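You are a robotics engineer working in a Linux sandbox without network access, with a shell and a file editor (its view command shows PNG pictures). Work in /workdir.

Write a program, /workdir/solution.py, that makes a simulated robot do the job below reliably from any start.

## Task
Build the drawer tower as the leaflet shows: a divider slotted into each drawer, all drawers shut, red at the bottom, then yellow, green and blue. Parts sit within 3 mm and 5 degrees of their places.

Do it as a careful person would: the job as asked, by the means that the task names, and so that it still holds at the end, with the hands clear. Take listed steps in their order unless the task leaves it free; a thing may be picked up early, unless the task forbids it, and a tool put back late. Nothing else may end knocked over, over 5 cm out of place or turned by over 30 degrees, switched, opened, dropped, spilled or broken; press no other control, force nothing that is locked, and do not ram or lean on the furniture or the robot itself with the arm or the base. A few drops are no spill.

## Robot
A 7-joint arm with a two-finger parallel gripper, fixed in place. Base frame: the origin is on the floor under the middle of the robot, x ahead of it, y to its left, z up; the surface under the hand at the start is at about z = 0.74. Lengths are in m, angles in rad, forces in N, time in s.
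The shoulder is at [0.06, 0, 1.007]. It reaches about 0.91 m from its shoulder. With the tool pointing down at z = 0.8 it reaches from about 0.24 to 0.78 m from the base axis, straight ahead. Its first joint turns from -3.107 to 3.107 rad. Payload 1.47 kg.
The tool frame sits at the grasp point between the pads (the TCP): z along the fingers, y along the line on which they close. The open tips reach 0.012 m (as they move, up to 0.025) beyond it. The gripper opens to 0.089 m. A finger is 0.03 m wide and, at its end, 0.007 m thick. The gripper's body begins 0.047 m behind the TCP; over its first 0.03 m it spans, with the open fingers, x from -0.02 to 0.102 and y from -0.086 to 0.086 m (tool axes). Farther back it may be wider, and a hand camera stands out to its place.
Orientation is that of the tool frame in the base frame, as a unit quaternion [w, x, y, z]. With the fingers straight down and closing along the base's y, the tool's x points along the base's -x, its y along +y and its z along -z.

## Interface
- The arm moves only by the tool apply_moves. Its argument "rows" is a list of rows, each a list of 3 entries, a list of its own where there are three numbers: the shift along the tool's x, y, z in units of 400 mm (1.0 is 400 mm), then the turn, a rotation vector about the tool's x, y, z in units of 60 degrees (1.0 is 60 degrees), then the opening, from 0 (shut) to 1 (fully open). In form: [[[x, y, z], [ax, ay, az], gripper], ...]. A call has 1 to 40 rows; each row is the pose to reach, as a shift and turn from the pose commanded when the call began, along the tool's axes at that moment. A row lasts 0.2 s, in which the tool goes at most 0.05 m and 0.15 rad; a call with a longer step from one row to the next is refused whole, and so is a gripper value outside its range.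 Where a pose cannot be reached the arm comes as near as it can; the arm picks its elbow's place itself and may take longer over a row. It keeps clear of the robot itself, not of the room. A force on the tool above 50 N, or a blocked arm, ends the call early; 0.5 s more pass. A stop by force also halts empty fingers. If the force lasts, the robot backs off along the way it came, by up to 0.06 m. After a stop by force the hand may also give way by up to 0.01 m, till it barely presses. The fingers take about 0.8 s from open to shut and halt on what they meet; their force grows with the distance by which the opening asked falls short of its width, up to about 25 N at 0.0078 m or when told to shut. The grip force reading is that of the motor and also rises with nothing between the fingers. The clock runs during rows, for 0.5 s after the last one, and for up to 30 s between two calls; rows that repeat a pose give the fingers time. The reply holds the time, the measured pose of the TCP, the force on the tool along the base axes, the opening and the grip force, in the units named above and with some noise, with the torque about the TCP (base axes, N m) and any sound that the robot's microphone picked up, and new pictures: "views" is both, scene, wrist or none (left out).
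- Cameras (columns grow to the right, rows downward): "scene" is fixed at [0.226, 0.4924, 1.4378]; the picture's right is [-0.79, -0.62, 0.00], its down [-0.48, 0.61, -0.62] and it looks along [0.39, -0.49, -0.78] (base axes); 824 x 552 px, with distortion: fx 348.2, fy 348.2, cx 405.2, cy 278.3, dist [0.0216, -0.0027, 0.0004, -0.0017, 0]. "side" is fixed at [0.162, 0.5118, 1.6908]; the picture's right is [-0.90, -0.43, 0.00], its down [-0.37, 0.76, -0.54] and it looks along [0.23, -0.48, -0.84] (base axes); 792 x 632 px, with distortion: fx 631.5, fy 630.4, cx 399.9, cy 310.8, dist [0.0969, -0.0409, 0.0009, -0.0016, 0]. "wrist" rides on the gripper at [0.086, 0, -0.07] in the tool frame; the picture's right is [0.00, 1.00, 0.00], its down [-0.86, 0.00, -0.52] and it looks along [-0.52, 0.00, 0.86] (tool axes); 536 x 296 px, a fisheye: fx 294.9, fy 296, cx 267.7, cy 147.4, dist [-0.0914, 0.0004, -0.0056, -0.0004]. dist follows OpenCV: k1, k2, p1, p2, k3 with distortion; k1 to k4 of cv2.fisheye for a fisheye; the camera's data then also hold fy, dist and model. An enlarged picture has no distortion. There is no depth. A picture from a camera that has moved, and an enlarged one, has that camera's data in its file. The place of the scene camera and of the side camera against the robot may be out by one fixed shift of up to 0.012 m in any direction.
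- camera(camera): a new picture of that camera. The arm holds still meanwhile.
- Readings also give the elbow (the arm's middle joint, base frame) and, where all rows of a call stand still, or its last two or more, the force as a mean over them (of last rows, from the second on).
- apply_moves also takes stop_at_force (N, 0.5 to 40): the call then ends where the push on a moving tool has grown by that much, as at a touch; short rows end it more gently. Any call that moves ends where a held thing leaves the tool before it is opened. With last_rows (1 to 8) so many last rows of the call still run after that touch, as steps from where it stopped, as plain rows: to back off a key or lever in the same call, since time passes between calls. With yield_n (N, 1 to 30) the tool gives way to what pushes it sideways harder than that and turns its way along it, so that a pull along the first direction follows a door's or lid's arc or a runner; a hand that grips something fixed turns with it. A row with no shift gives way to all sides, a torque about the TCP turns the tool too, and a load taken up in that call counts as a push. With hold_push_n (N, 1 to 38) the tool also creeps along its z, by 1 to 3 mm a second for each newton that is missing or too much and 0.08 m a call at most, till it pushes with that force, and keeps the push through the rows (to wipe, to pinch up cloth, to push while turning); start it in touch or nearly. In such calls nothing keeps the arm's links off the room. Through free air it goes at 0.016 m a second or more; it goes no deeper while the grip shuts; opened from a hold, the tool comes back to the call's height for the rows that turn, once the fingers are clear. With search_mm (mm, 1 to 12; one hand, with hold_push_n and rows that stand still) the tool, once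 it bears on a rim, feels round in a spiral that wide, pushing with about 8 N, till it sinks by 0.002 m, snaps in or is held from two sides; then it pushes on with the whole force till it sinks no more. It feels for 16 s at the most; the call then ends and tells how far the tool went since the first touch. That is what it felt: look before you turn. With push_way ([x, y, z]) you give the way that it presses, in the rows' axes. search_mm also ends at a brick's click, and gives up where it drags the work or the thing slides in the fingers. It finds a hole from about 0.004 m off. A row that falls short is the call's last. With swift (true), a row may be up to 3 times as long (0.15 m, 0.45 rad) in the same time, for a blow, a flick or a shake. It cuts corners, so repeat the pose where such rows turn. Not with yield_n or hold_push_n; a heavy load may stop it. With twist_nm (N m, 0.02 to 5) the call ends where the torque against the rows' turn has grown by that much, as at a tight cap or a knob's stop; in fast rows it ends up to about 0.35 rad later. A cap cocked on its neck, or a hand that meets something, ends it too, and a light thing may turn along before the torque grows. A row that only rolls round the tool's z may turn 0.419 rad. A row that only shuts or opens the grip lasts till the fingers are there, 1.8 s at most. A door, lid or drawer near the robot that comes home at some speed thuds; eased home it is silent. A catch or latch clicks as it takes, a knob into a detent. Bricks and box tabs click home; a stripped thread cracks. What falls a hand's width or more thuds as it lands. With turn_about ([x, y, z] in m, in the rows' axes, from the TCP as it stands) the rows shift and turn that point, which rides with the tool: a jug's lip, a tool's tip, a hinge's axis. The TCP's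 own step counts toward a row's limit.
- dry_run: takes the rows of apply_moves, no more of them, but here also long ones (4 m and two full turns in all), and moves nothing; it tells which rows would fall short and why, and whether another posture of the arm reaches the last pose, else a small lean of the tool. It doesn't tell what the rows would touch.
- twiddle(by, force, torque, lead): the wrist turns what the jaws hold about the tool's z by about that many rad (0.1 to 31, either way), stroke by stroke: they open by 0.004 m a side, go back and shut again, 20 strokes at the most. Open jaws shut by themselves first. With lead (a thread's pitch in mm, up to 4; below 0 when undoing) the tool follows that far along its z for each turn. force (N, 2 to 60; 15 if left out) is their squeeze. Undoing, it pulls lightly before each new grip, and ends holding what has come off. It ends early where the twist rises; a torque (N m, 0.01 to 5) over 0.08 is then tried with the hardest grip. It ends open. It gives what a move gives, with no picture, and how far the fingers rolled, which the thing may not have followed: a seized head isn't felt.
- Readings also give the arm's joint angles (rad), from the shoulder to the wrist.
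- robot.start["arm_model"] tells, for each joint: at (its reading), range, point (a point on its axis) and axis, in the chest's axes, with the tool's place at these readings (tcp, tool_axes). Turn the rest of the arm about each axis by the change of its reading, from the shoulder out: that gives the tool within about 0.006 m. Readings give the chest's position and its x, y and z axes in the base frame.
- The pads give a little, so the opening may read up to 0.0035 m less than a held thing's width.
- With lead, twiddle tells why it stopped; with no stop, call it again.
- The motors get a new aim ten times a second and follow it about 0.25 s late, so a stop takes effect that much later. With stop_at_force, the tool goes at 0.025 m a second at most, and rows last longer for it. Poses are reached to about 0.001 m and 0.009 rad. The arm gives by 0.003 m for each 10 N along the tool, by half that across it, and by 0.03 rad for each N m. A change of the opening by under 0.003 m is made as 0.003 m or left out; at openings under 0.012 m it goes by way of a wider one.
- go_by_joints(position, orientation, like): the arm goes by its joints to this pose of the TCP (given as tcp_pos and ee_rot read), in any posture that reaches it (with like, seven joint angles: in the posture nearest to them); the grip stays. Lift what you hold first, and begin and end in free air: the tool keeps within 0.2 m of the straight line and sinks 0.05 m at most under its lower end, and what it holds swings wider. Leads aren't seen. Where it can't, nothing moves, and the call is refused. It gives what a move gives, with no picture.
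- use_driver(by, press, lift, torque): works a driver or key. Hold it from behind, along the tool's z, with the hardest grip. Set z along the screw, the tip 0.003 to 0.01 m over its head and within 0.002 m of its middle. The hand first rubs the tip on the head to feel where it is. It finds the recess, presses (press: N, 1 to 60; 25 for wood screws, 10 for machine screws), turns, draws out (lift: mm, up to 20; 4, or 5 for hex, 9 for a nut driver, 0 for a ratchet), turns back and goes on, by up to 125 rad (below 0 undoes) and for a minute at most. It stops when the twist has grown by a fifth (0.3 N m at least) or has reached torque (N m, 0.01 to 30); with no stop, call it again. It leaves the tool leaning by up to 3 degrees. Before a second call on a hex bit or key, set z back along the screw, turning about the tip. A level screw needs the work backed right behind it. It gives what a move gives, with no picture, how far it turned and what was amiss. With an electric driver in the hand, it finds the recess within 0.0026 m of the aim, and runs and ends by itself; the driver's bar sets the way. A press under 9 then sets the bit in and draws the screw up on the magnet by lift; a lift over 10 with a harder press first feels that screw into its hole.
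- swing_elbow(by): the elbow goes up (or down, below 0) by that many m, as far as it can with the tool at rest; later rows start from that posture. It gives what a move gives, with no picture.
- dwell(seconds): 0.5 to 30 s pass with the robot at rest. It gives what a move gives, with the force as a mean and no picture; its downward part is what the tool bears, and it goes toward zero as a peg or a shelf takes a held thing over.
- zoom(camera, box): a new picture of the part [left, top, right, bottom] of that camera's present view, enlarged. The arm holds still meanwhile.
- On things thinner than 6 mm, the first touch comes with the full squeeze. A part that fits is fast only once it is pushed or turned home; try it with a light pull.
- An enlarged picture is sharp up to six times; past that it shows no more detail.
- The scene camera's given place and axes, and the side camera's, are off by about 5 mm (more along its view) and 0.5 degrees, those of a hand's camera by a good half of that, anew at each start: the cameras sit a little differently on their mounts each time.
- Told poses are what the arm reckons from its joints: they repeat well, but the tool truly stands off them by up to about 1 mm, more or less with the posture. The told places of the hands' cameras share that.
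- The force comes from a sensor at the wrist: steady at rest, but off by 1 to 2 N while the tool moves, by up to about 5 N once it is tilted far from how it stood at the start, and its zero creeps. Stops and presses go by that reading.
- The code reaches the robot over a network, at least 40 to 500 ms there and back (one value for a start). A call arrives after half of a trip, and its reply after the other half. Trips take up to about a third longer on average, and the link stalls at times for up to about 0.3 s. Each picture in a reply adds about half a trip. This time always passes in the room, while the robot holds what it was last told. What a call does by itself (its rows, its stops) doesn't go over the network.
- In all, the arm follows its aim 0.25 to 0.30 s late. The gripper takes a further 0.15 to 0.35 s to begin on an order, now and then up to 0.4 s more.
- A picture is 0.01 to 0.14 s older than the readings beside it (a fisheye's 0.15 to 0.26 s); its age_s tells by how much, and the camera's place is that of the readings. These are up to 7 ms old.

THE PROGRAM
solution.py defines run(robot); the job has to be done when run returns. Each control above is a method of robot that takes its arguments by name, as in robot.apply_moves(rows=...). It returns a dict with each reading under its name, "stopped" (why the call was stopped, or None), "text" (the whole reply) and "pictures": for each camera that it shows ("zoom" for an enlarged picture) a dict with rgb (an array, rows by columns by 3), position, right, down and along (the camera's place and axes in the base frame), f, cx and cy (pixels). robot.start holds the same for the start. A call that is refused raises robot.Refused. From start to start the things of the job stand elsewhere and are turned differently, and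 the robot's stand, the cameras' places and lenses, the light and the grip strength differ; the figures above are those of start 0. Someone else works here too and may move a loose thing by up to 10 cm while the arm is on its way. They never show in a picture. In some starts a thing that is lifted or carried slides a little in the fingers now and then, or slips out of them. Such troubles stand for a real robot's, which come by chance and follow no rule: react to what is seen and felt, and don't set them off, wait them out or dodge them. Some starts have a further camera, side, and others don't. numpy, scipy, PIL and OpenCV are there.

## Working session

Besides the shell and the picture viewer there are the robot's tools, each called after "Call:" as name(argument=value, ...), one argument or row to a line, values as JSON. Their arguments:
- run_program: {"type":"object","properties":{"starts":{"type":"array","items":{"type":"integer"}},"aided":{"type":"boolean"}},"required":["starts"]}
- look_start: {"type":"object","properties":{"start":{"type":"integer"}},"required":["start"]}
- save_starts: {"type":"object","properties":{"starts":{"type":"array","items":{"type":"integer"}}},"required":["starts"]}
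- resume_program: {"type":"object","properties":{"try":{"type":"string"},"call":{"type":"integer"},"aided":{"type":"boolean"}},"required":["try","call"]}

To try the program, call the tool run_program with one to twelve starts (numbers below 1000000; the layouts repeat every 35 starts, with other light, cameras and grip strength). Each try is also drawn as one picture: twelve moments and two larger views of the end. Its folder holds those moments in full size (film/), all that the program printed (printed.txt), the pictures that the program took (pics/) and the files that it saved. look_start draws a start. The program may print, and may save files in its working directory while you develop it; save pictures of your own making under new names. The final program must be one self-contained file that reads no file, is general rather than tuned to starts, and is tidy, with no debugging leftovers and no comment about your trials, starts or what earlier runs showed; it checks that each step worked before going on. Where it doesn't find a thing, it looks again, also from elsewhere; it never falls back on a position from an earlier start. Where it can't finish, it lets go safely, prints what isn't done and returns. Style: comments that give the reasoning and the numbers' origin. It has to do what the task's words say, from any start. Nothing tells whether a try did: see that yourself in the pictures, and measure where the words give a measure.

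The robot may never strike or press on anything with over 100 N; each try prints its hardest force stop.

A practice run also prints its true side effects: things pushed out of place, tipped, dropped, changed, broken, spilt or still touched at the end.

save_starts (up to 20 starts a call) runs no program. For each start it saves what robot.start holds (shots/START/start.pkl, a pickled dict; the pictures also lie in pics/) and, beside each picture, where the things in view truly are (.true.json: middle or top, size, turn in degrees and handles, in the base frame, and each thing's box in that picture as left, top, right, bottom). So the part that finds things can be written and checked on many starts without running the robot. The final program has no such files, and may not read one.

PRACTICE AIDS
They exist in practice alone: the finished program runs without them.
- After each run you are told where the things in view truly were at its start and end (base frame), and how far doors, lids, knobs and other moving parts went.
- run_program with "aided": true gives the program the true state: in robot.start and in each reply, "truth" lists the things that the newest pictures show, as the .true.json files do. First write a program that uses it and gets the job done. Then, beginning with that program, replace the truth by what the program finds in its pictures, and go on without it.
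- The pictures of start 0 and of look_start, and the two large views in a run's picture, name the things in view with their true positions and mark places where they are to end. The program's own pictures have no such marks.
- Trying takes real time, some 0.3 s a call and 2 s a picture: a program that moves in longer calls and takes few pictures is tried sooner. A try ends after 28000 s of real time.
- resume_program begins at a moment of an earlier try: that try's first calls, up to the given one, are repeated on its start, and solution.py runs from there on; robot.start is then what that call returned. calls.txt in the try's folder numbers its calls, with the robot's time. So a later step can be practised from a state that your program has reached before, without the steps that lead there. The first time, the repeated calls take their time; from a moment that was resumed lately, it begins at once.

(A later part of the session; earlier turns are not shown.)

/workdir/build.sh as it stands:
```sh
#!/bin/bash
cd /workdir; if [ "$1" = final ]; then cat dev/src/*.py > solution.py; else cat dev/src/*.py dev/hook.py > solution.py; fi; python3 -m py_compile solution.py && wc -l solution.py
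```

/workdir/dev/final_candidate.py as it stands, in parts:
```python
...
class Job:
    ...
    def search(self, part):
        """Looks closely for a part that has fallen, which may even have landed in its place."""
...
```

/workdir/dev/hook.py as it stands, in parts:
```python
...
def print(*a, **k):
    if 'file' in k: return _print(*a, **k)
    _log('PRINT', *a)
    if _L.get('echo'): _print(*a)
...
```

Call:
run_program(
  starts=[20,21,22,23,24,25,26,27,28,29],
)

```text
start 20: the program ran to its end; ended at 773 s after 396 calls; force stops 0; side effects: none; picture: runs/039_start20/film.png
truly, at the start (base frame, m): weighted foot plate middle [0.578, -0.079, 0.749], turned -93.0 degrees; tier frame middle [0.406, 0.054, 0.763], turned 104.0 degrees; red stacking drawer middle [0.573, -0.355, 0.757], turned -90.0 degrees; black divider middle [0.421, -0.503, 0.758], turned -68.0 degrees; tier frame middle [0.614, 0.107, 0.763], turned 48.0 degrees; yellow stacking drawer middle [0.43, -0.193, 0.757], turned -17.0 degrees; black divider middle [0.454, -0.49, 0.758], turned -68.0 degrees; tier frame middle [0.399, 0.246, 0.763], turned 121.0 degrees; green stacking drawer middle [0.623, -0.198, 0.757], turned -90.0 degrees; black divider middle [0.488, -0.477, 0.758], turned -68.0 degrees; tier frame middle [0.594, 0.309, 0.763], turned -162.0 degrees; blue stacking drawer middle [0.418, -0.348, 0.757], turned -89.0 degrees; black divider middle [0.521, -0.463, 0.758], turned -68.0 degrees; tower top cover middle [0.673, -0.55, 0.754], turned 48.0 degrees
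truly, at the end (base frame, m): weighted foot plate middle [0.578, -0.079, 0.749], turned -93.0 degrees; tier frame middle [0.578, -0.079, 0.815], turned -94.0 degrees; red stacking drawer middle [0.565, -0.077, 0.772], turned -93.0 degrees; black divider middle [0.579, -0.078, 0.892], turned -93.0 degrees; tier frame middle [0.578, -0.079, 0.775], turned -93.0 degrees; yellow stacking drawer middle [0.565, -0.078, 0.812], turned -94.0 degrees; black divider middle [0.579, -0.079, 0.852], turned -94.0 degrees; tier frame middle [0.579, -0.079, 0.895], turned -94.0 degrees; green stacking drawer middle [0.566, -0.078, 0.852], turned -94.0 degrees; black divider middle [0.579, -0.079, 0.812], turned -94.0 degrees; tier frame middle [0.578, -0.079, 0.855], turned -94.0 degrees; blue stacking drawer middle [0.566, -0.078, 0.892], turned -93.0 degrees; black divider middle [0.579, -0.077, 0.772], turned -93.0 degrees; tower top cover middle [0.579, -0.079, 0.926], turned 86.0 degrees
The tower is built.

start 21: the program ran to its end; ended at 607 s after 353 calls; force stops 0; side effects: none; picture: runs/039_start21/film.png
truly, at the start (base frame, m): weighted foot plate middle [0.425, 0.017, 0.749], turned 101.0 degrees; tier frame middle [0.341, 0.173, 0.763], turned -115.0 degrees; red stacking drawer middle [0.587, -0.227, 0.757], turned -99.0 degrees; black divider middle [0.342, -0.38, 0.758], turned -90.0 degrees; tier frame middle [0.611, 0.169, 0.763], turned 1.0 degrees; yellow stacking drawer middle [0.412, -0.119, 0.757], turned -92.0 degrees; black divider middle [0.378, -0.38, 0.758], turned -90.0 degrees; tier frame middle [0.381, 0.418, 0.763], turned 42.0 degrees; green stacking drawer middle [0.6, -0.041, 0.757], turned -20.0 degrees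; black divider middle [0.414, -0.38, 0.758], turned -90.0 degrees; tier frame middle [0.669, 0.329, 0.763], turned 171.0 degrees; blue stacking drawer middle [0.353, -0.251, 0.757], turned -93.0 degrees; black divider middle [0.45, -0.379, 0.758], turned -90.0 degrees; tower top cover middle [0.682, -0.372, 0.754], turned 178.0 degrees; divider block middle [0.396, -0.38, 0.746], turned -90.0 degrees
truly, at the end (base frame, m): weighted foot plate middle [0.425, 0.017, 0.749], turned 101.0 degrees; tier frame middle [0.425, 0.017, 0.775], turned -80.0 degrees; red stacking drawer middle [0.412, 0.016, 0.772], turned -80.0 degrees; black divider middle [0.425, 0.018, 0.772], turned -80.0 degrees; tier frame middle [0.425, 0.017, 0.815], turned -80.0 degrees; yellow stacking drawer middle [0.412, 0.015, 0.812], turned -80.0 degrees; black divider middle [0.425, 0.018, 0.812], turned -80.0 degrees; tier frame middle [0.425, 0.017, 0.855], turned -80.0 degrees; green stacking drawer middle [0.412, 0.015, 0.852], turned -80.0 degrees; black divider middle [0.425, 0.018, 0.852], turned -80.0 degrees; tier frame middle [0.425, 0.017, 0.895], turned -80.0 degrees; blue stacking drawer middle [0.413, 0.015, 0.892], turned -80.0 degrees; black divider middle [0.426, 0.017, 0.892], turned -80.0 degrees; tower top cover middle [0.426, 0.018, 0.926], turned -80.0 degrees; drawer tower leaflet middle [0.787, -0.012, 0.873], turned -87.0 degrees
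The tower is built.

start 22: the program ran to its end; ended at 757 s after 383 calls; force stops 0; side effects: none; picture: runs/039_start22/film.png
truly, at the start (base frame, m): weighted foot plate middle [0.658, -0.05, 0.749], turned -91.0 degrees; tier frame middle [0.551, 0.171, 0.763], turned 169.0 degrees; red stacking drawer middle [0.632, -0.288, 0.757], turned -98.0 degrees; black divider middle [0.491, -0.449, 0.758], turned -65.0 degrees; tier frame middle [0.682, 0.094, 0.763], turned 171.0 degrees; yellow stacking drawer middle [0.458, -0.141, 0.757], turned -12.0 degrees; black divider middle [0.524, -0.434, 0.758], turned -65.0 degrees; tier frame middle [0.477, 0.347, 0.763], turned -168.0 degrees; green stacking drawer middle [0.638, -0.171, 0.757], turned -87.0 degrees; black divider middle [0.556, -0.418, 0.758], turned -65.0 degrees; tier frame middle [0.673, 0.355, 0.763], turned -59.0 degrees; blue stacking drawer middle [0.47, -0.291, 0.757], turned -94.0 degrees; black divider middle [0.589, -0.403, 0.758], turned -65.0 degrees; tower top cover middle [0.757, -0.419, 0.754], turned 175.0 degrees; divider block middle [0.54, -0.426, 0.746], turned -65.0 degrees
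truly, at the end (base frame, m): weighted foot plate middle [0.658, -0.05, 0.749], turned -92.0 degrees; tier frame middle [0.658, -0.049, 0.815], turned -92.0 degrees; red stacking drawer middle [0.645, -0.049, 0.772], turned -92.0 degrees; black divider middle [0.659, -0.049, 0.892], turned -92.0 degrees; tier frame middle [0.658, -0.05, 0.775], turned -92.0 degrees; yellow stacking drawer middle [0.645, -0.049, 0.812], turned -92.0 degrees; black divider middle [0.659, -0.049, 0.852], turned -92.0 degrees; tier frame middle [0.659, -0.049, 0.855], turned -92.0 degrees; green stacking drawer middle [0.646, -0.049, 0.852], turned -92.0 degrees; black divider middle [0.659, -0.049, 0.812], turned -92.0 degrees; tier frame middle [0.659, -0.049, 0.895], turned -92.0 degrees; blue stacking drawer middle [0.646, -0.048, 0.892], turned -92.0 degrees; black divider middle [0.659, -0.05, 0.772], turned -92.0 degrees; tower top cover middle [0.658, -0.049, 0.926], turned -92.0 degrees
truly, parts that move: door lever turns from 0 (shut) to 40 (open) degrees: -0 at the start, -0 to -0 on the way, -0 at the end
The tower is built.

start 23: the program ran to its end; ended at 732 s after 368 calls; force stops 0; side effects: none; picture: runs/039_start23/film.png
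truly, at the start (base frame, m): weighted foot plate middle [0.548, 0.024, 0.749], turned 133.0 degrees; tier frame middle [0.354, 0.046, 0.763], turned 133.0 degrees; red stacking drawer middle [0.538, -0.241, 0.757], turned -93.0 degrees; black divider middle [0.377, -0.37, 0.758], turned -127.0 degrees; tier frame middle [0.45, 0.206, 0.763], turned -93.0 degrees; yellow stacking drawer middle [0.354, -0.098, 0.757], turned -93.0 degrees; black divider middle [0.406, -0.391, 0.758], turned -127.0 degrees; tier frame middle [0.402, 0.408, 0.763], turned 174.0 degrees; green stacking drawer middle [0.529, -0.132, 0.757], turned -91.0 degrees; black divider middle [0.434, -0.413, 0.758], turned -127.0 degrees; tier frame middle [0.609, 0.316, 0.763], turned 129.0 degrees; blue stacking drawer middle [0.353, -0.244, 0.757], turned -102.0 degrees; black divider middle [0.463, -0.435, 0.758], turned -127.0 degrees; tower top cover middle [0.679, -0.356, 0.754], turned 170.0 degrees; divider block middle [0.42, -0.402, 0.746], turned -127.0 degrees
truly, at the end (base frame, m): weighted foot plate middle [0.548, 0.024, 0.749], turned 133.0 degrees; tier frame middle [0.548, 0.024, 0.855], turned 133.0 degrees; red stacking drawer middle [0.558, 0.033, 0.772], turned 133.0 degrees; black divider middle [0.549, 0.024, 0.772], turned -47.0 degrees; tier frame middle [0.548, 0.024, 0.775], turned 133.0 degrees; yellow stacking drawer middle [0.558, 0.033, 0.812], turned 133.0 degrees; black divider middle [0.549, 0.024, 0.812], turned -47.0 degrees; tier frame middle [0.548, 0.024, 0.895], turned 133.0 degrees; green stacking drawer middle [0.557, 0.033, 0.852], turned 133.0 degrees; black divider middle [0.547, 0.024, 0.852], turned -47.0 degrees; tier frame middle [0.548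, 0.024, 0.815], turned 133.0 degrees; blue stacking drawer middle [0.558, 0.033, 0.892], turned 133.0 degrees; black divider middle [0.548, 0.024, 0.892], turned -47.0 degrees; tower top cover middle [0.548, 0.024, 0.926], turned 133.0 degrees
truly, parts that move: door lever turns from 0 (shut) to 40 (open) degrees: -0 at the start, -0 to -0 on the way, -0 at the end
The tower is built.

start 24: the program ran to its end; ended at 1008 s after 526 calls; force stops 0; side effects: none; picture: runs/039_start24/film.png
truly, at the start (base frame, m): weighted foot plate middle [0.501, -0.045, 0.749], turned -78.0 degrees; tier frame middle [0.442, 0.132, 0.763], turned 175.0 degrees; red stacking drawer middle [0.632, -0.324, 0.757], turned -73.0 degrees; black divider middle [0.345, -0.408, 0.758], turned -91.0 degrees; tier frame middle [0.665, 0.034, 0.763], turned 129.0 degrees; yellow stacking drawer middle [0.411, -0.178, 0.757], turned -88.0 degrees; black divider middle [0.381, -0.409, 0.758], turned -91.0 degrees; tier frame middle [0.416, 0.293, 0.763], turned 163.0 degrees; green stacking drawer middle [0.655, -0.181, 0.757], turned -85.0 degrees; black divider middle [0.417, -0.41, 0.758], turned -91.0 degrees; tier frame middle [0.586, 0.193, 0.763], turned 112.0 degrees; blue stacking drawer middle [0.43, -0.298, 0.757], turned -95.0 degrees; black divider middle [0.453, -0.411, 0.758], turned -91.0 degrees; tower top cover middle [0.68, -0.5, 0.754], turned -89.0 degrees; divider block middle [0.399, -0.41, 0.746], turned -91.0 degrees
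truly, at the end (base frame, m): weighted foot plate middle [0.501, -0.045, 0.749], turned -78.0 degrees; tier frame middle [0.501, -0.045, 0.775], turned -78.0 degrees; red stacking drawer middle [0.488, -0.047, 0.772], turned -78.0 degrees; black divider middle [0.501, -0.045, 0.852], turned -78.0 degrees; tier frame middle [0.501, -0.045, 0.815], turned -78.0 degrees; yellow stacking drawer middle [0.488, -0.048, 0.812], turned -78.0 degrees; black divider middle [0.502, -0.045, 0.812], turned -78.0 degrees; tier frame middle [0.501, -0.045, 0.895], turned -78.0 degrees; green stacking drawer middle [0.488, -0.047, 0.852], turned -78.0 degrees; black divider middle [0.502, -0.044, 0.772], turned -78.0 degrees; tier frame middle [0.501, -0.045, 0.855], turned -78.0 degrees; blue stacking drawer middle [0.488, -0.048, 0.892], turned -78.0 degrees; black divider middle [0.501, -0.045, 0.892], turned -78.0 degrees; tower top cover middle [0.501, -0.045, 0.926], turned -78.0 degrees
truly, parts that move: door lever turns from 0 (shut) to 40 (open) degrees: -0 at the start, -0 to -0 on the way, -0 at the end
Setback: a move ended early: stopped in row 28: the held thing left the tool.
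Setback: a move ended early: stopped in row 9: the held thing left the tool.
Setback: a move ended early: stopped in row 9: the held thing left the tool.
The tower is built.

start 25: the program ran to its end; ended at 829 s after 435 calls; force stops 0; side effects: none; picture: runs/039_start25/film.png
truly, at the start (base frame, m): weighted foot plate middle [0.589, 0.031, 0.749], turned -61.0 degrees; tier frame middle [0.399, 0.148, 0.763], turned -106.0 degrees; red stacking drawer middle [0.745, -0.228, 0.757], turned 13.0 degrees; black divider middle [0.345, -0.367, 0.758], turned -96.0 degrees; tier frame middle [0.59, 0.217, 0.763], turned 60.0 degrees; yellow stacking drawer middle [0.415, -0.102, 0.757], turned -103.0 degrees; black divider middle [0.381, -0.37, 0.758], turned -96.0 degrees; tier frame middle [0.393, 0.355, 0.763], turned -119.0 degrees; green stacking drawer middle [0.597, -0.142, 0.757], turned -78.0 degrees; black divider middle [0.417, -0.374, 0.758], turned -96.0 degrees; tier frame middle [0.649, 0.371, 0.763], turned -65.0 degrees; blue stacking drawer middle [0.428, -0.248, 0.757], turned -95.0 degrees; black divider middle [0.453, -0.378, 0.758], turned -96.0 degrees; tower top cover middle [0.72, -0.442, 0.754], turned 129.0 degrees; divider block middle [0.399, -0.372, 0.746], turned -96.0 degrees
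truly, at the end (base frame, m): weighted foot plate middle [0.589, 0.031, 0.749], turned -61.0 degrees; tier frame middle [0.589, 0.031, 0.775], turned -61.0 degrees; red stacking drawer middle [0.579, 0.024, 0.772], turned -61.0 degrees; black divider middle [0.59, 0.03, 0.892], turned -61.0 degrees; tier frame middle [0.59, 0.031, 0.815], turned -61.0 degrees; yellow stacking drawer middle [0.578, 0.024, 0.812], turned -60.0 degrees; black divider middle [0.591, 0.031, 0.852], turned -61.0 degrees; tier frame middle [0.59, 0.031, 0.855], turned -61.0 degrees; green stacking drawer middle [0.579, 0.024, 0.852], turned -61.0 degrees; black divider middle [0.589, 0.031, 0.812], turned -60.0 degrees; tier frame middle [0.59, 0.031, 0.895], turned -61.0 degrees; blue stacking drawer middle [0.578, 0.024, 0.892], turned -61.0 degrees; black divider middle [0.59, 0.03, 0.772], turned -61.0 degrees; tower top cover middle [0.591, 0.03, 0.926], turned 119.0 degrees
Setback: the fingers did not close on the frame.
The tower is built.

start 26: the program ran to its end; ended at 1336 s after 614 calls; force stops 0; side effects: none; picture: runs/039_start26/film.png
truly, at the start (base frame, m): weighted foot plate middle [0.743, 0.05, 0.749], turned -91.0 degrees; tier frame middle [0.573, 0.204, 0.763], turned -141.0 degrees; red stacking drawer middle [0.735, -0.192, 0.757], turned -92.0 degrees; black divider middle [0.546, -0.302, 0.758], turned -110.0 degrees; tier frame middle [0.745, 0.213, 0.763], turned -33.0 degrees; yellow stacking drawer middle [0.583, -0.013, 0.757], turned -94.0 degrees; black divider middle [0.579, -0.314, 0.758], turned -110.0 degrees; tier frame middle [0.618, 0.458, 0.763], turned 92.0 degrees; green stacking drawer middle [0.738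, -0.071, 0.757], turned -87.0 degrees; black divider middle [0.613, -0.327, 0.758], turned -110.0 degrees; tier frame middle [0.852, 0.378, 0.763], turned 78.0 degrees; blue stacking drawer middle [0.578, -0.168, 0.757], turned -85.0 degrees; black divider middle [0.647, -0.339, 0.758], turned -110.0 degrees; tower top cover middle [0.799, -0.396, 0.754], turned 150.0 degrees
truly, at the end (base frame, m): weighted foot plate middle [0.729, 0.05, 0.749], turned -91.0 degrees; tier frame middle [0.729, 0.05, 0.775], turned -91.0 degrees; red stacking drawer middle [0.716, 0.05, 0.772], turned -91.0 degrees; black divider middle [0.729, 0.05, 0.772], turned -91.0 degrees; tier frame middle [0.73, 0.049, 0.815], turned -91.0 degrees; yellow stacking drawer middle [0.717, 0.05, 0.812], turned -91.0 degrees; black divider middle [0.73, 0.05, 0.812], turned -91.0 degrees; tier frame middle [0.73, 0.049, 0.855], turned -91.0 degrees; green stacking drawer middle [0.717, 0.049, 0.852], turned -91.0 degrees; black divider middle [0.73, 0.048, 0.852], turned -91.0 degrees; tier frame middle [0.904, 0.37, 0.763], turned 79.0 degrees; blue stacking drawer middle [0.578, -0.168, 0.757], turned -85.0 degrees; black divider middle [0.647, -0.339, 0.758], turned -110.0 degrees; tower top cover middle [0.799, -0.396, 0.754], turned 150.0 degrees
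truly, parts that move: door lever turns from 0 (shut) to 40 (open) degrees: -0 at the start, -0 to -0 on the way, -0 at the end
Setback: the fingers did not close on the frame.
Setback: the fingers did not close on the frame.
Setback: the fingers met something on their way to the frame.
Setback: the fingers met something on their way to the frame.
Setback: the fingers did not close on the frame.
Setback: the fingers did not close on the frame.
Setback: the fingers did not close on the frame.
Setback: the frame is not where it was.
Setback: no way to take the frame to the tower.
Setback: no way to take the frame to the tower.
Not built in: frame, blue drawer, divider, cover.

start 27: the program ran to its end; ended at 842 s after 466 calls; force stops 0; side effects: none; picture: runs/039_start27/film.png
truly, at the start (base frame, m): weighted foot plate middle [0.629, -0.099, 0.749], turned -85.0 degrees; tier frame middle [0.514, 0.06, 0.763], turned -172.0 degrees; red stacking drawer middle [0.592, -0.376, 0.757], turned -99.0 degrees; black divider middle [0.416, -0.535, 0.758], turned -72.0 degrees; tier frame middle [0.454, -0.111, 0.763], turned 170.0 degrees; yellow stacking drawer middle [0.43, -0.269, 0.757], turned -92.0 degrees; black divider middle [0.45, -0.524, 0.758], turned -72.0 degrees; tier frame middle [0.4, 0.219, 0.763], turned -166.0 degrees; green stacking drawer middle [0.603, -0.237, 0.757], turned -94.0 degrees; black divider middle [0.484, -0.513, 0.758], turned -72.0 degrees; tier frame middle [0.569, 0.244, 0.763], turned -117.0 degrees; blue stacking drawer middle [0.419, -0.383, 0.757], turned -89.0 degrees; black divider middle [0.518, -0.502, 0.758], turned -72.0 degrees; tower top cover middle [0.704, -0.531, 0.754], turned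 -124.0 degrees; divider block middle [0.467, -0.519, 0.746], turned -72.0 degrees
truly, at the end (base frame, m): weighted foot plate middle [0.63, -0.099, 0.749], turned -85.0 degrees; tier frame middle [0.63, -0.099, 0.815], turned -85.0 degrees; red stacking drawer middle [0.617, -0.1, 0.772], turned -85.0 degrees; black divider middle [0.63, -0.098, 0.892], turned -85.0 degrees; tier frame middle [0.63, -0.099, 0.775], turned -85.0 degrees; yellow stacking drawer middle [0.617, -0.101, 0.812], turned -85.0 degrees; black divider middle [0.629, -0.099, 0.852], turned -85.0 degrees; tier frame middle [0.63, -0.099, 0.895], turned -85.0 degrees; green stacking drawer middle [0.617, -0.1, 0.852], turned -85.0 degrees; black divider middle [0.631, -0.1, 0.812], turned -85.0 degrees; tier frame middle [0.63, -0.099, 0.855], turned -85.0 degrees; blue stacking drawer middle [0.617, -0.1, 0.892], turned -85.0 degrees; black divider middle [0.63, -0.099, 0.772], turned -85.0 degrees; tower top cover middle [0.63, -0.099, 0.926], turned -85.0 degrees
Setback: a move ended early: stopped in row 19: the held thing left the tool.
The tower is built.

start 28: the program ran to its end; ended at 1168 s after 565 calls; force stops 0; side effects: none; picture: runs/039_start28/film.png
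truly, at the start (base frame, m): weighted foot plate middle [0.718, -0.017, 0.749], turned 74.0 degrees; tier frame middle [0.479, 0.064, 0.763], turned -47.0 degrees; red stacking drawer middle [0.721, -0.309, 0.757], turned -82.0 degrees; black divider middle [0.483, -0.416, 0.758], turned -89.0 degrees; tier frame middle [0.71, 0.129, 0.763], turned -104.0 degrees; yellow stacking drawer middle [0.518, -0.172, 0.757], turned -97.0 degrees; black divider middle [0.519, -0.415, 0.758], turned -89.0 degrees; tier frame middle [0.515, 0.336, 0.763], turned -83.0 degrees; green stacking drawer middle [0.733, -0.163, 0.757], turned -93.0 degrees; black divider middle [0.555, -0.415, 0.758], turned -89.0 degrees; tier frame middle [0.705, 0.314, 0.763], turned -54.0 degrees; blue stacking drawer middle [0.556, -0.305, 0.757], turned -91.0 degrees; black divider middle [0.591, -0.414, 0.758], turned -89.0 degrees; tower top cover middle [0.779, -0.481, 0.754], turned -103.0 degrees
truly, at the end (base frame, m): weighted foot plate middle [0.718, -0.017, 0.749], turned 74.0 degrees; tier frame middle [0.718, -0.017, 0.815], turned -106.0 degrees; red stacking drawer middle [0.706, -0.014, 0.772], turned -106.0 degrees; black divider middle [0.719, -0.016, 0.892], turned 73.0 degrees; tier frame middle [0.718, -0.017, 0.775], turned -106.0 degrees; yellow stacking drawer middle [0.706, -0.013, 0.812], turned -106.0 degrees; black divider middle [0.719, -0.017, 0.812], turned -106.0 degrees; tier frame middle [0.718, -0.017, 0.855], turned -106.0 degrees; green stacking drawer middle [0.706, -0.013, 0.852], turned -107.0 degrees; black divider middle [0.718, -0.018, 0.772], turned -106.0 degrees; tier frame middle [0.718, -0.017, 0.895], turned -107.0 degrees; blue stacking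 drawer middle [0.706, -0.012, 0.892], turned -107.0 degrees; black divider middle [0.718, -0.017, 0.852], turned 73.0 degrees; tower top cover middle [0.718, -0.016, 0.926], turned -107.0 degrees
truly, parts that move: door lever turns from 0 (shut) to 40 (open) degrees: -0 at the start, -0 to -0 on the way, -0 at the end
Setback: a move ended early: stopped in row 9: the held thing left the tool.
Setback: a move ended early: stopped in row 5: the held thing left the tool.
Setback: the divider is no longer between the fingers.
The tower is built.

start 29: the program ran to its end; ended at 695 s after 400 calls; force stops 0; side effects: none; picture: runs/039_start29/film.png
truly, at the start (base frame, m): weighted foot plate middle [0.56, 0.1, 0.749], turned -63.0 degrees; tier frame middle [0.392, 0.083, 0.763], turned -112.0 degrees; red stacking drawer middle [0.601, -0.207, 0.757], turned -91.0 degrees; black divider middle [0.375, -0.339, 0.758], turned -99.0 degrees; tier frame middle [0.585, 0.269, 0.763], turned -12.0 degrees; yellow stacking drawer middle [0.395, -0.047, 0.757], turned -91.0 degrees; black divider middle [0.411, -0.344, 0.758], turned -99.0 degrees; tier frame middle [0.432, 0.312, 0.763], turned -96.0 degrees; green stacking drawer middle [0.592, -0.063, 0.757], turned 116.0 degrees; black divider middle [0.446, -0.35, 0.758], turned -99.0 degrees; tier frame middle [0.521, 0.452, 0.763], turned 166.0 degrees; blue stacking drawer middle [0.401, -0.214, 0.757], turned -97.0 degrees; black divider middle [0.482, -0.355, 0.758], turned -99.0 degrees; tower top cover middle [0.722, -0.361, 0.754], turned 18.0 degrees; drawer tower leaflet middle [0.812, 0.188, 0.873], turned -94.0 degrees
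truly, at the end (base frame, m): weighted foot plate middle [0.56, 0.1, 0.749], turned -63.0 degrees; tier frame middle [0.561, 0.1, 0.775], turned -63.0 degrees; red stacking drawer middle [0.549, 0.094, 0.772], turned -63.0 degrees; black divider middle [0.561, 0.1, 0.852], turned -63.0 degrees; tier frame middle [0.561, 0.099, 0.815], turned -63.0 degrees; yellow stacking drawer middle [0.549, 0.094, 0.812], turned -63.0 degrees; black divider middle [0.561, 0.099, 0.772], turned -63.0 degrees; tier frame middle [0.561, 0.099, 0.855], turned -63.0 degrees; green stacking drawer middle [0.55, 0.094, 0.852], turned -63.0 degrees; black divider middle [0.561, 0.1, 0.812], turned -63.0 degrees; tier frame middle [0.562, 0.099, 0.895], turned -63.0 degrees; blue stacking drawer middle [0.55, 0.093, 0.892], turned -63.0 degrees; black divider middle [0.562, 0.099, 0.892], turned -63.0 degrees; tower top cover middle [0.562, 0.099, 0.926], turned 117.0 degrees
Setback: the green drawer is not where it was.
The tower is built.
```

View /workdir/runs/039_start26/film.png

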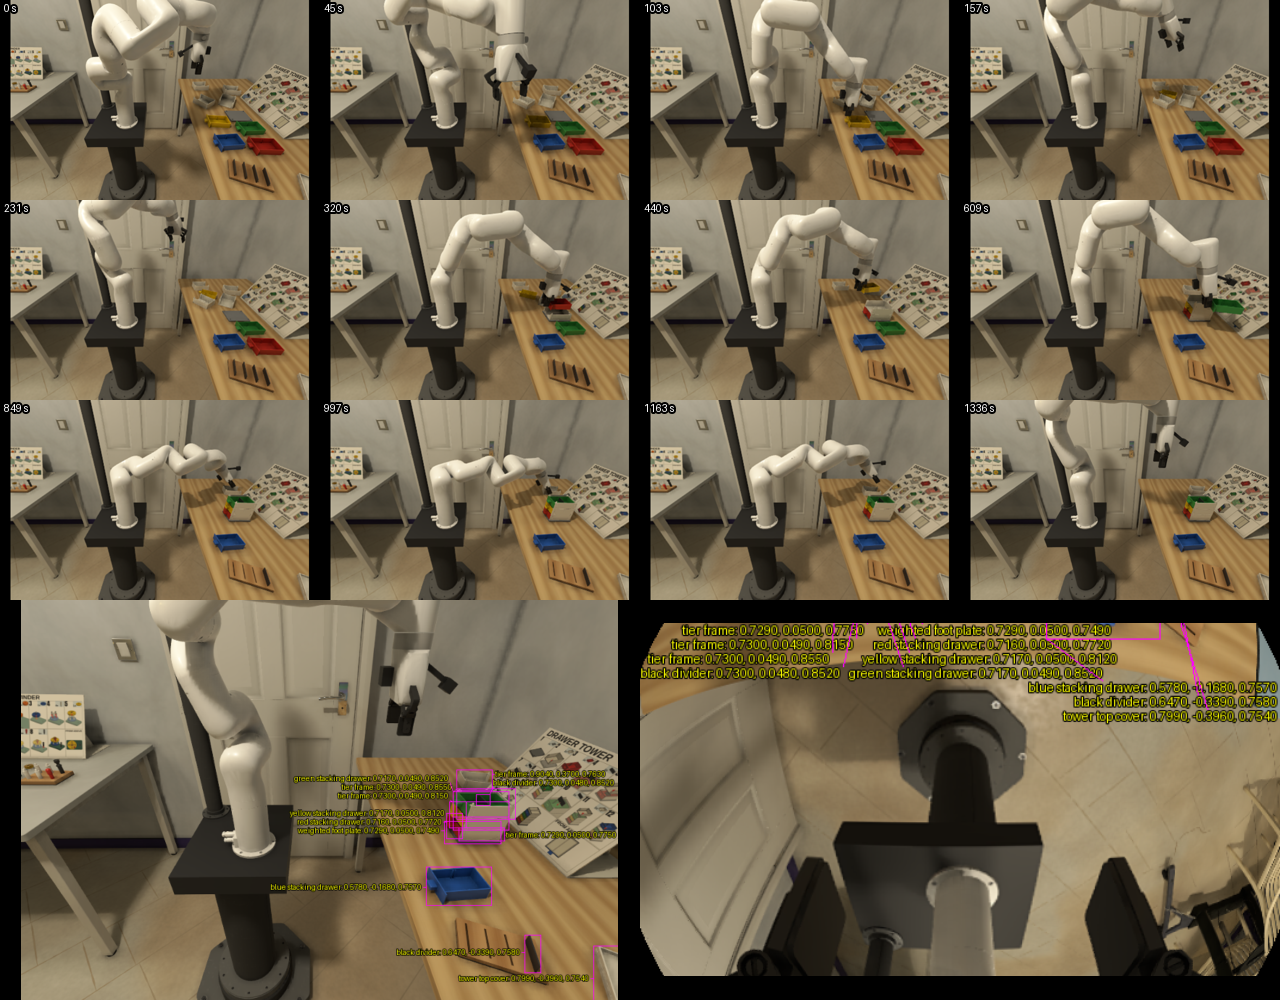

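```bash
cd /workdir
wc -l runs/039_start26/calls.txt; sed -n 330,372p runs/039_start26/calls.txt | cut -c1-170
```

```text
614 runs/039_start26/calls.txt
330 654.1 s apply_moves
331 654.3 s zoom
332 660.8 s apply_moves
333 661.0 s zoom
334 662.4 s apply_moves
335 664.3 s apply_moves
336 664.5 s zoom
337 665.9 s apply_moves
338 667.5 s apply_moves
339 669.0 s apply_moves
340 670.6 s apply_moves
341 672.1 s apply_moves
342 675.1 s apply_moves
343 675.3 s zoom
344 677.0 s apply_moves
345 679.0 s apply_moves
346 679.2 s zoom
347 686.0 s apply_moves
348 687.5 s swing_elbow
349 689.1 s apply_moves
350 689.3 s zoom
351 690.9 s apply_moves
352 694.9 s apply_moves
353 696.4 s apply_moves
354 698.0 s apply_moves
355 700.0 s apply_moves
356 701.1 s apply_moves
357 703.5 s apply_moves
358 711.6 s apply_moves
359 713.3 s swing_elbow
360 715.3 s apply_moves
361 715.5 s zoom
362 718.7 s apply_moves
363 718.9 s zoom
364 722.3 s apply_moves
365 722.5 s zoom
366 725.9 s apply_moves
367 726.1 s zoom
368 729.5 s apply_moves
369 729.7 s zoom
370 733.1 s apply_moves
371 733.3 s zoom
372 736.5 s apply_moves
```

```bash
cd /workdir; ./build.sh; ls runs/039_start26/pics | grep -E "^3[45]" | tr '\n' ' '
```

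```text
2464 solution.py
341_zoom.json 341_zoom.png 343_zoom.json 343_zoom.png 346_zoom.json 346_zoom.png 348_zoom.json 348_zoom.png 351_zoom.json 351_zoom.png 354_zoom.json 354_zoom.png 357_zoom.json 357_zoom.png 359_zoom.json 359_zoom.png 
```

Call:
run_program(
  starts=[26],
)

```text
start 26: the program ran to its end; ended at 1427 s after 636 calls; force stops 0; side effects: none; picture: runs/040_start26/film.png
truly, at the start (base frame, m): weighted foot plate middle [0.743, 0.05, 0.749], turned -91.0 degrees; tier frame middle [0.573, 0.204, 0.763], turned -141.0 degrees; red stacking drawer middle [0.735, -0.192, 0.757], turned -92.0 degrees; black divider middle [0.546, -0.302, 0.758], turned -110.0 degrees; tier frame middle [0.745, 0.213, 0.763], turned -33.0 degrees; yellow stacking drawer middle [0.583, -0.013, 0.757], turned -94.0 degrees; black divider middle [0.579, -0.314, 0.758], turned -110.0 degrees; tier frame middle [0.618, 0.458, 0.763], turned 92.0 degrees; green stacking drawer middle [0.738, -0.071, 0.757], turned -87.0 degrees; black divider middle [0.613, -0.327, 0.758], turned -110.0 degrees; tier frame middle [0.852, 0.378, 0.763], turned 78.0 degrees; blue stacking drawer middle [0.578, -0.168, 0.757], turned -85.0 degrees; black divider middle [0.647, -0.339, 0.758], turned -110.0 degrees; tower top cover middle [0.799, -0.396, 0.754], turned 150.0 degrees
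truly, at the end (base frame, m): weighted foot plate middle [0.69, 0.045, 0.749], turned -91.0 degrees; tier frame middle [0.691, 0.045, 0.775], turned -91.0 degrees; red stacking drawer middle [0.678, 0.045, 0.772], turned -91.0 degrees; black divider middle [0.691, 0.044, 0.772], turned -91.0 degrees; tier frame middle [0.691, 0.045, 0.815], turned -91.0 degrees; yellow stacking drawer middle [0.678, 0.045, 0.812], turned -91.0 degrees; black divider middle [0.691, 0.045, 0.812], turned -91.0 degrees; tier frame middle [0.691, 0.045, 0.855], turned -91.0 degrees; green stacking drawer middle [0.678, 0.045, 0.852], turned -91.0 degrees; black divider middle [0.692, 0.045, 0.852], turned -91.0 degrees; tier frame middle [0.836, 0.346, 0.763], turned 82.0 degrees; blue stacking drawer middle [0.578, -0.168, 0.757], turned -85.0 degrees; black divider middle [0.647, -0.339, 0.758], turned -110.0 degrees; tower top cover middle [0.799, -0.396, 0.754], turned 150.0 degrees
truly, parts that move: door lever turns from 0 (shut) to 40 (open) degrees: -0 at the start, -0 to -0 on the way, -0 at the end
```

```bash
cd /workdir; L=runs/040_start26/log.txt; grep -E "^PRINT|^> (draw|shift|make)" $L | cut -c1-100; n=$(grep -n "^PRINT Setback" $L | head -1 | cut -d: -f1); sed -n "$((n-14)),$((n+1))p" $L | cut -c1-175; echo; grep -E "^> pick frame" $L | tail -11
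```

```text
> draw_nearer cpu 33
> shift yellow drawer cpu 33
> draw_nearer cpu 51
> draw_nearer cpu 66
> shift green drawer green drawer cpu 84
> shift frame frame cpu 93
PRINT Setback: the fingers did not close on the frame.
> shift frame frame cpu 105
PRINT Setback: the fingers met something on their way to the frame.
> shift frame frame cpu 119
PRINT Setback: the fingers met something on their way to the frame.
> shift frame frame cpu 132
PRINT Setback: the fingers did not close on the frame.
> shift frame frame cpu 145
PRINT Setback: the fingers did not close on the frame.
> shift frame frame cpu 158
PRINT Setback: the fingers did not close on the frame.
> shift frame frame cpu 170
PRINT Setback: the fingers did not close on the frame.
> shift frame frame cpu 184
PRINT Setback: the fingers did not close on the frame.
> shift frame frame cpu 197
PRINT Setback: the fingers did not close on the frame.
> shift frame frame cpu 214
PRINT Setback: the fingers did not close on the frame.
PRINT Not built in: frame, blue drawer, divider, cover.
  t=683 grip/let_go n=2 z=0.8765 err [ 0.   0.  -0.1  1.9  1.4  0.2] F [-0.1, -0.4, -0.1] w 0.0128 j3 0.25 j6 1.11 j7 -1.39  
  t=685 go/line n=6 z=0.9214 err [-0.2  0.2 -0.2  1.9  1.4  0.2] F [-0.3, -0.5, -0.4] w 0.0128 j3 0.26 j6 1.22 j7 -1.40  
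    fit v[118] build_in divider m=0.80 seen=0.56 f=920 d [-0.1  0.5  0.5 -1.9 -1.1 -3.2]
> shift frame frame cpu 93
> pick frame  ('grip', array([-45.6,  30.4,  35.9]), 0.86) cpu 94
  t=693 go/travel n=26 z=0.8384 err [-0.2 -0.6 -0.  -0.4  0.2  1.3] F [0.1, -0.6, 0.0] w 0.0128 j3 -0.47 j6 0.58 j7 1.00  
  t=694 grip/travel n=2 z=0.8384 err [-0.1 -0.3 -0.  -0.4  0.2  1.3] F [0.1, -0.4, -0.1] w 0.018 j3 -0.47 j6 0.58 j7 1.00  
    fit v[119] pick frame m=0.64 seen=0.59 f=616 d [ 0.2  0.1 -0.4  0.   0.  -1.1]
    fit v[119] pick frame m=0.54 seen=0.61 f=616 d [-0.2 -0.1 -0.5  0.   0.  -1.8]
  t=696 go/line n=2 z=0.8372 err [ 0.   0.1 -0.8 -0.4  0.2  2.4] F [0.2, -0.7, 0.2] w 0.018 j3 -0.47 j6 0.59 j7 1.00  
  t=700 feel/pick n=16 z=0.7752 err [-0.5 -0.2 -0.3 -0.4  0.2  2.4] F [0.0, -0.3, 0.1] w 0.018 j3 -0.48 j6 0.54 j7 1.06  
  t=702 grip/pick n=2 z=0.7764 err [-0.4  0.2  0.9  3.1 -2.   3.9] F [-0.2, -0.5, 1.0] w 0.0108 j3 -0.48 j6 0.53 j7 1.06  
  t=703 grip/let_go n=2 z=0.7750 err [-0.7 -0.6 -0.5 -0.6 -1.6  2.4] F [0.2, -0.6, 0.0] w 0.018 j3 -0.48 j6 0.53 j7 1.06  
  t=705 go/line n=6 z=0.8207 err [-0.5 -0.4  0.2 -0.6 -1.6  2.4] F [0.1, -0.6, -0.2] w 0.018 j3 -0.47 j6 0.56 j7 1.02  
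PRINT Setback: the fingers did not close on the frame.
> regroup cpu 94

> pick frame  ('grip', array([-45.6,   2. ,  42.2]), 0.03) cpu 82
> pick frame  ('grip', array([-45.6,  30.4,  35.9]), 0.86) cpu 94
> pick frame  ('grip', array([-45.6,  30.4,  35.9]), 0.86) cpu 107
> pick frame  ('grip', array([-45.6,  30.4,  35.9]), 0.86) cpu 120
> pick frame  ('grip', array([-45.6,  30.4,  35.9]), 0.86) cpu 133
> pick frame  ('grip', array([-45.6,  30.3,  38.2]), 0.66) cpu 147
> pick frame  ('grip', array([-45.6,   6.4,  35.9]), 0.56) cpu 159
> pick frame  ('grip', array([-45.6,   6.4,  35.9]), 0.56) cpu 171
> pick frame  ('grip', array([-45.6,   6.4,  35.9]), 0.56) cpu 185
> pick frame  ('grip', array([-45.6,   6.4,  35.9]), 0.56) cpu 199
> pick frame  ('grip', array([-45.6,   6.3,  38.2]), 0.36) cpu 216
```

```bash
cd /workdir; L=runs/040_start26/log.txt; awk '/^> pick frame/{c++} c>=5' $L | grep -E "^> pick|pick frame|feel/pick|grip/pick|measure_load|Setback|^  M " | sed -E 's/^  M .*(\(.frame., [^)]*\)).*/  M \1/; s/err \[[^]]*\]//; s/ j3.*//' | cut -c1-120 | tail -52
```

```text
    fit v[141] pick frame m=0.56 seen=0.61 f=615 d [ 0.  -0.1 -0.5  0.   0.  -1.3]
  t=855 feel/pick n=16 z=0.7800  F [0.3, -0.6, -0.2] w 0.018
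PRINT Setback: the fingers met something on their way to the frame.
  M ('frame', [845.9, 371.2], 77.8)
> pick frame  ('grip', array([-45.6,  30.4,  35.9]), 0.86) cpu 133
    fit v[152] pick frame m=0.65 seen=0.59 f=615 d [-0.2 -0.3 -0.5  0.   0.  -2.1]
    fit v[152] pick frame m=0.56 seen=0.61 f=615 d [ 0.2  0.3 -0.5  0.   0.  -2.8]
  t=929 feel/pick n=16 z=0.7755  F [0.0, -0.4, 0.2] w 0.0185
  t=930 grip/pick n=2 z=0.7759  F [0.4, -0.2, 1.0] w 0.0108
PRINT Setback: the fingers did not close on the frame.
  M ('frame', [844.5, 367.9], 78.3)
> pick frame  ('grip', array([-45.6,  30.3,  38.2]), 0.66) cpu 147
    fit v[163] pick frame m=0.63 seen=0.60 f=608 d [-0.2 -0.1 -0.5  0.   0.  -1.1]
    fit v[163] pick frame m=0.53 seen=0.62 f=608 d [ 0.2  0.1 -0.5  0.   0.  -1.7]
  t=1012 feel/pick n=16 z=0.7785  F [0.6, -0.2, 2.5] w 0.0185
  t=1014 grip/pick n=2 z=0.7777  F [0.1, -0.6, 1.1] w 0.0108
PRINT Setback: the fingers did not close on the frame.
  M ('frame', [841.3, 365.1], 78.9)
> pick frame  ('grip', array([-45.6,   6.4,  35.9]), 0.56) cpu 159
    fit v[174] pick frame m=0.63 seen=0.57 f=650 d [ 0.1  0.3 -0.4  0.   0.  -1.2]
    fit v[174] pick frame m=0.56 seen=0.59 f=650 d [-0.1 -0.3 -0.4  0.   0.  -1.8]
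  t=1095 feel/pick n=16 z=0.7751  F [0.0, -0.3, 0.4] w 0.0176
  t=1096 grip/pick n=2 z=0.7758  F [-0.2, -0.3, 0.8] w 0.0108
PRINT Setback: the fingers did not close on the frame.
  M ('frame', [840.1, 361.5], 79.4)
> pick frame  ('grip', array([-45.6,   6.4,  35.9]), 0.56) cpu 171
    fit v[185] pick frame m=0.64 seen=0.57 f=652 d [ 0.2  0.2 -0.4  0.   0.  -1.3]
    fit v[185] pick frame m=0.57 seen=0.59 f=652 d [-0.2 -0.2 -0.5  0.   0.  -2. ]
  t=1172 feel/pick n=16 z=0.7735  F [-0.2, -0.4, 0.1] w 0.018
  t=1173 grip/pick n=2 z=0.7759  F [0.4, -0.3, 1.2] w 0.0108
PRINT Setback: the fingers did not close on the frame.
  M ('frame', [838.9, 357.9], 79.9)
> pick frame  ('grip', array([-45.6,   6.4,  35.9]), 0.56) cpu 185
    fit v[196] pick frame m=0.63 seen=0.57 f=650 d [-0.1  0.1 -0.6  0.   0.  -2.3]
    fit v[196] pick frame m=0.55 seen=0.59 f=650 d [ 0.1 -0.1 -0.7  0.   0.  -2.7]
  t=1252 feel/pick n=16 z=0.7746  F [0.3, -0.1, 0.7] w 0.018
  t=1253 grip/pick n=2 z=0.7751  F [0.6, 0.0, 0.8] w 0.0108
PRINT Setback: the fingers did not close on the frame.
  M ('frame', [837.8, 354.0], 80.5)
> pick frame  ('grip', array([-45.6,   6.4,  35.9]), 0.56) cpu 199
    fit v[207] pick frame m=0.64 seen=0.57 f=648 d [ 0.3  0.1 -0.4  0.   0.  -0.6]
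    fit v[207] pick frame m=0.56 seen=0.59 f=648 d [-0.3 -0.1 -0.4  0.   0.  -1.3]
  t=1330 feel/pick n=16 z=0.7751  F [0.0, -0.3, 0.4] w 0.0176
  t=1332 grip/pick n=2 z=0.7757  F [0.2, -0.2, 0.9] w 0.0108
PRINT Setback: the fingers did not close on the frame.
  M ('frame', [836.8, 350.4], 81.1)
> pick frame  ('grip', array([-45.6,   6.3,  38.2]), 0.36) cpu 216
    fit v[218] pick frame m=0.64 seen=0.59 f=611 d [-0.3  0.2 -0.5  0.   0.  -1. ]
    fit v[218] pick frame m=0.55 seen=0.61 f=611 d [ 0.2 -0.2 -0.6  0.   0.  -1.8]
  t=1413 feel/pick n=16 z=0.7781  F [-0.3, -0.1, 0.9] w 0.018
  t=1414 grip/pick n=2 z=0.7775  F [-0.1, -0.3, 0.3] w 0.0108
PRINT Setback: the fingers did not close on the frame.
```

```bash
cd /workdir; python3 - <<'E'
import glob,re,collections
import numpy as np
st=collections.defaultdict(list)
for f in sorted(glob.glob('runs/0[1-4]*/log.txt')):
    L=open(f).read().split('\n')
    for i,l in enumerate(L):
        m=re.match(r"> pick (frame|cover|\w+ drawer) +\('grip', array\(\[(.*?)\]\)",l)
        if m:
            g=[float(x) for x in m.group(2).split(',')]
            for k in L[i+1:i+14]:
                if k.startswith('>') or k.startswith('PRINT'): break
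                w=re.search(r"grip/pick .*z=([\d.]+).* w ([\d.]+)",k)
                if w:
                    st[(m.group(1).split()[-1],abs(round(g[0])),abs(round(g[1])),round(g[2],1))].append((float(w.group(2))*1e3,float(w.group(1)),f[5:17]));break
for k in sorted(st):
    if k[0]=='frame':
        v=st[k]; bad=[(round(a,1),z,c) for a,z,c in v if abs(a-2.8)>1.5]
        print(k,len(v),'z %.4f..%.4f'%(min(z for _,z,_ in v),max(z for _,z,_ in v)),len(bad),bad[:3])
E
```

```text
('frame', 0, 58, 42.5) 3 z 0.7820..0.9108 1 [(17.9, 0.9108, '033_start51/')]
('frame', 2, 58, 42.2) 5 z 0.7814..0.9510 3 [(17.9, 0.8564, '012_start8/l'), (18.0, 0.9113, '030_start43/'), (18.0, 0.951, '030_start43/')]
('frame', 5, 58, 40.0) 8 z 0.7789..0.9217 2 [(18.0, 0.9212, '030_start39/'), (17.9, 0.9217, '033_start54/')]
('frame', 6, 58, 38.2) 1 z 0.9214..0.9214 1 [(18.0, 0.9214, '013_start4/l')]
('frame', 46, 0, 42.5) 300 z 0.7814..1.0601 195 [(17.8, 0.8601, '010_start1/l'), (18.0, 0.8603, '010_start3/l'), (18.1, 0.817, '011_start1/l')]
('frame', 46, 2, 42.2) 62 z 0.7810..0.9517 34 [(18.0, 0.8964, '011_start3/l'), (18.0, 0.9182, '012_start2/l'), (17.9, 0.9365, '012_start8/l')]
('frame', 46, 6, 35.9) 4 z 0.7751..0.7759 4 [(10.8, 0.7758, '040_start26/'), (10.8, 0.7759, '040_start26/'), (10.8, 0.7751, '040_start26/')]
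('frame', 46, 6, 38.2) 1 z 0.7775..0.7775 1 [(10.8, 0.7775, '040_start26/')]
('frame', 46, 30, 35.9) 2 z 0.7759..0.7764 2 [(10.8, 0.7764, '040_start26/'), (10.8, 0.7759, '040_start26/')]
('frame', 46, 30, 38.2) 1 z 0.7777..0.7777 1 [(10.8, 0.7777, '040_start26/')]
```

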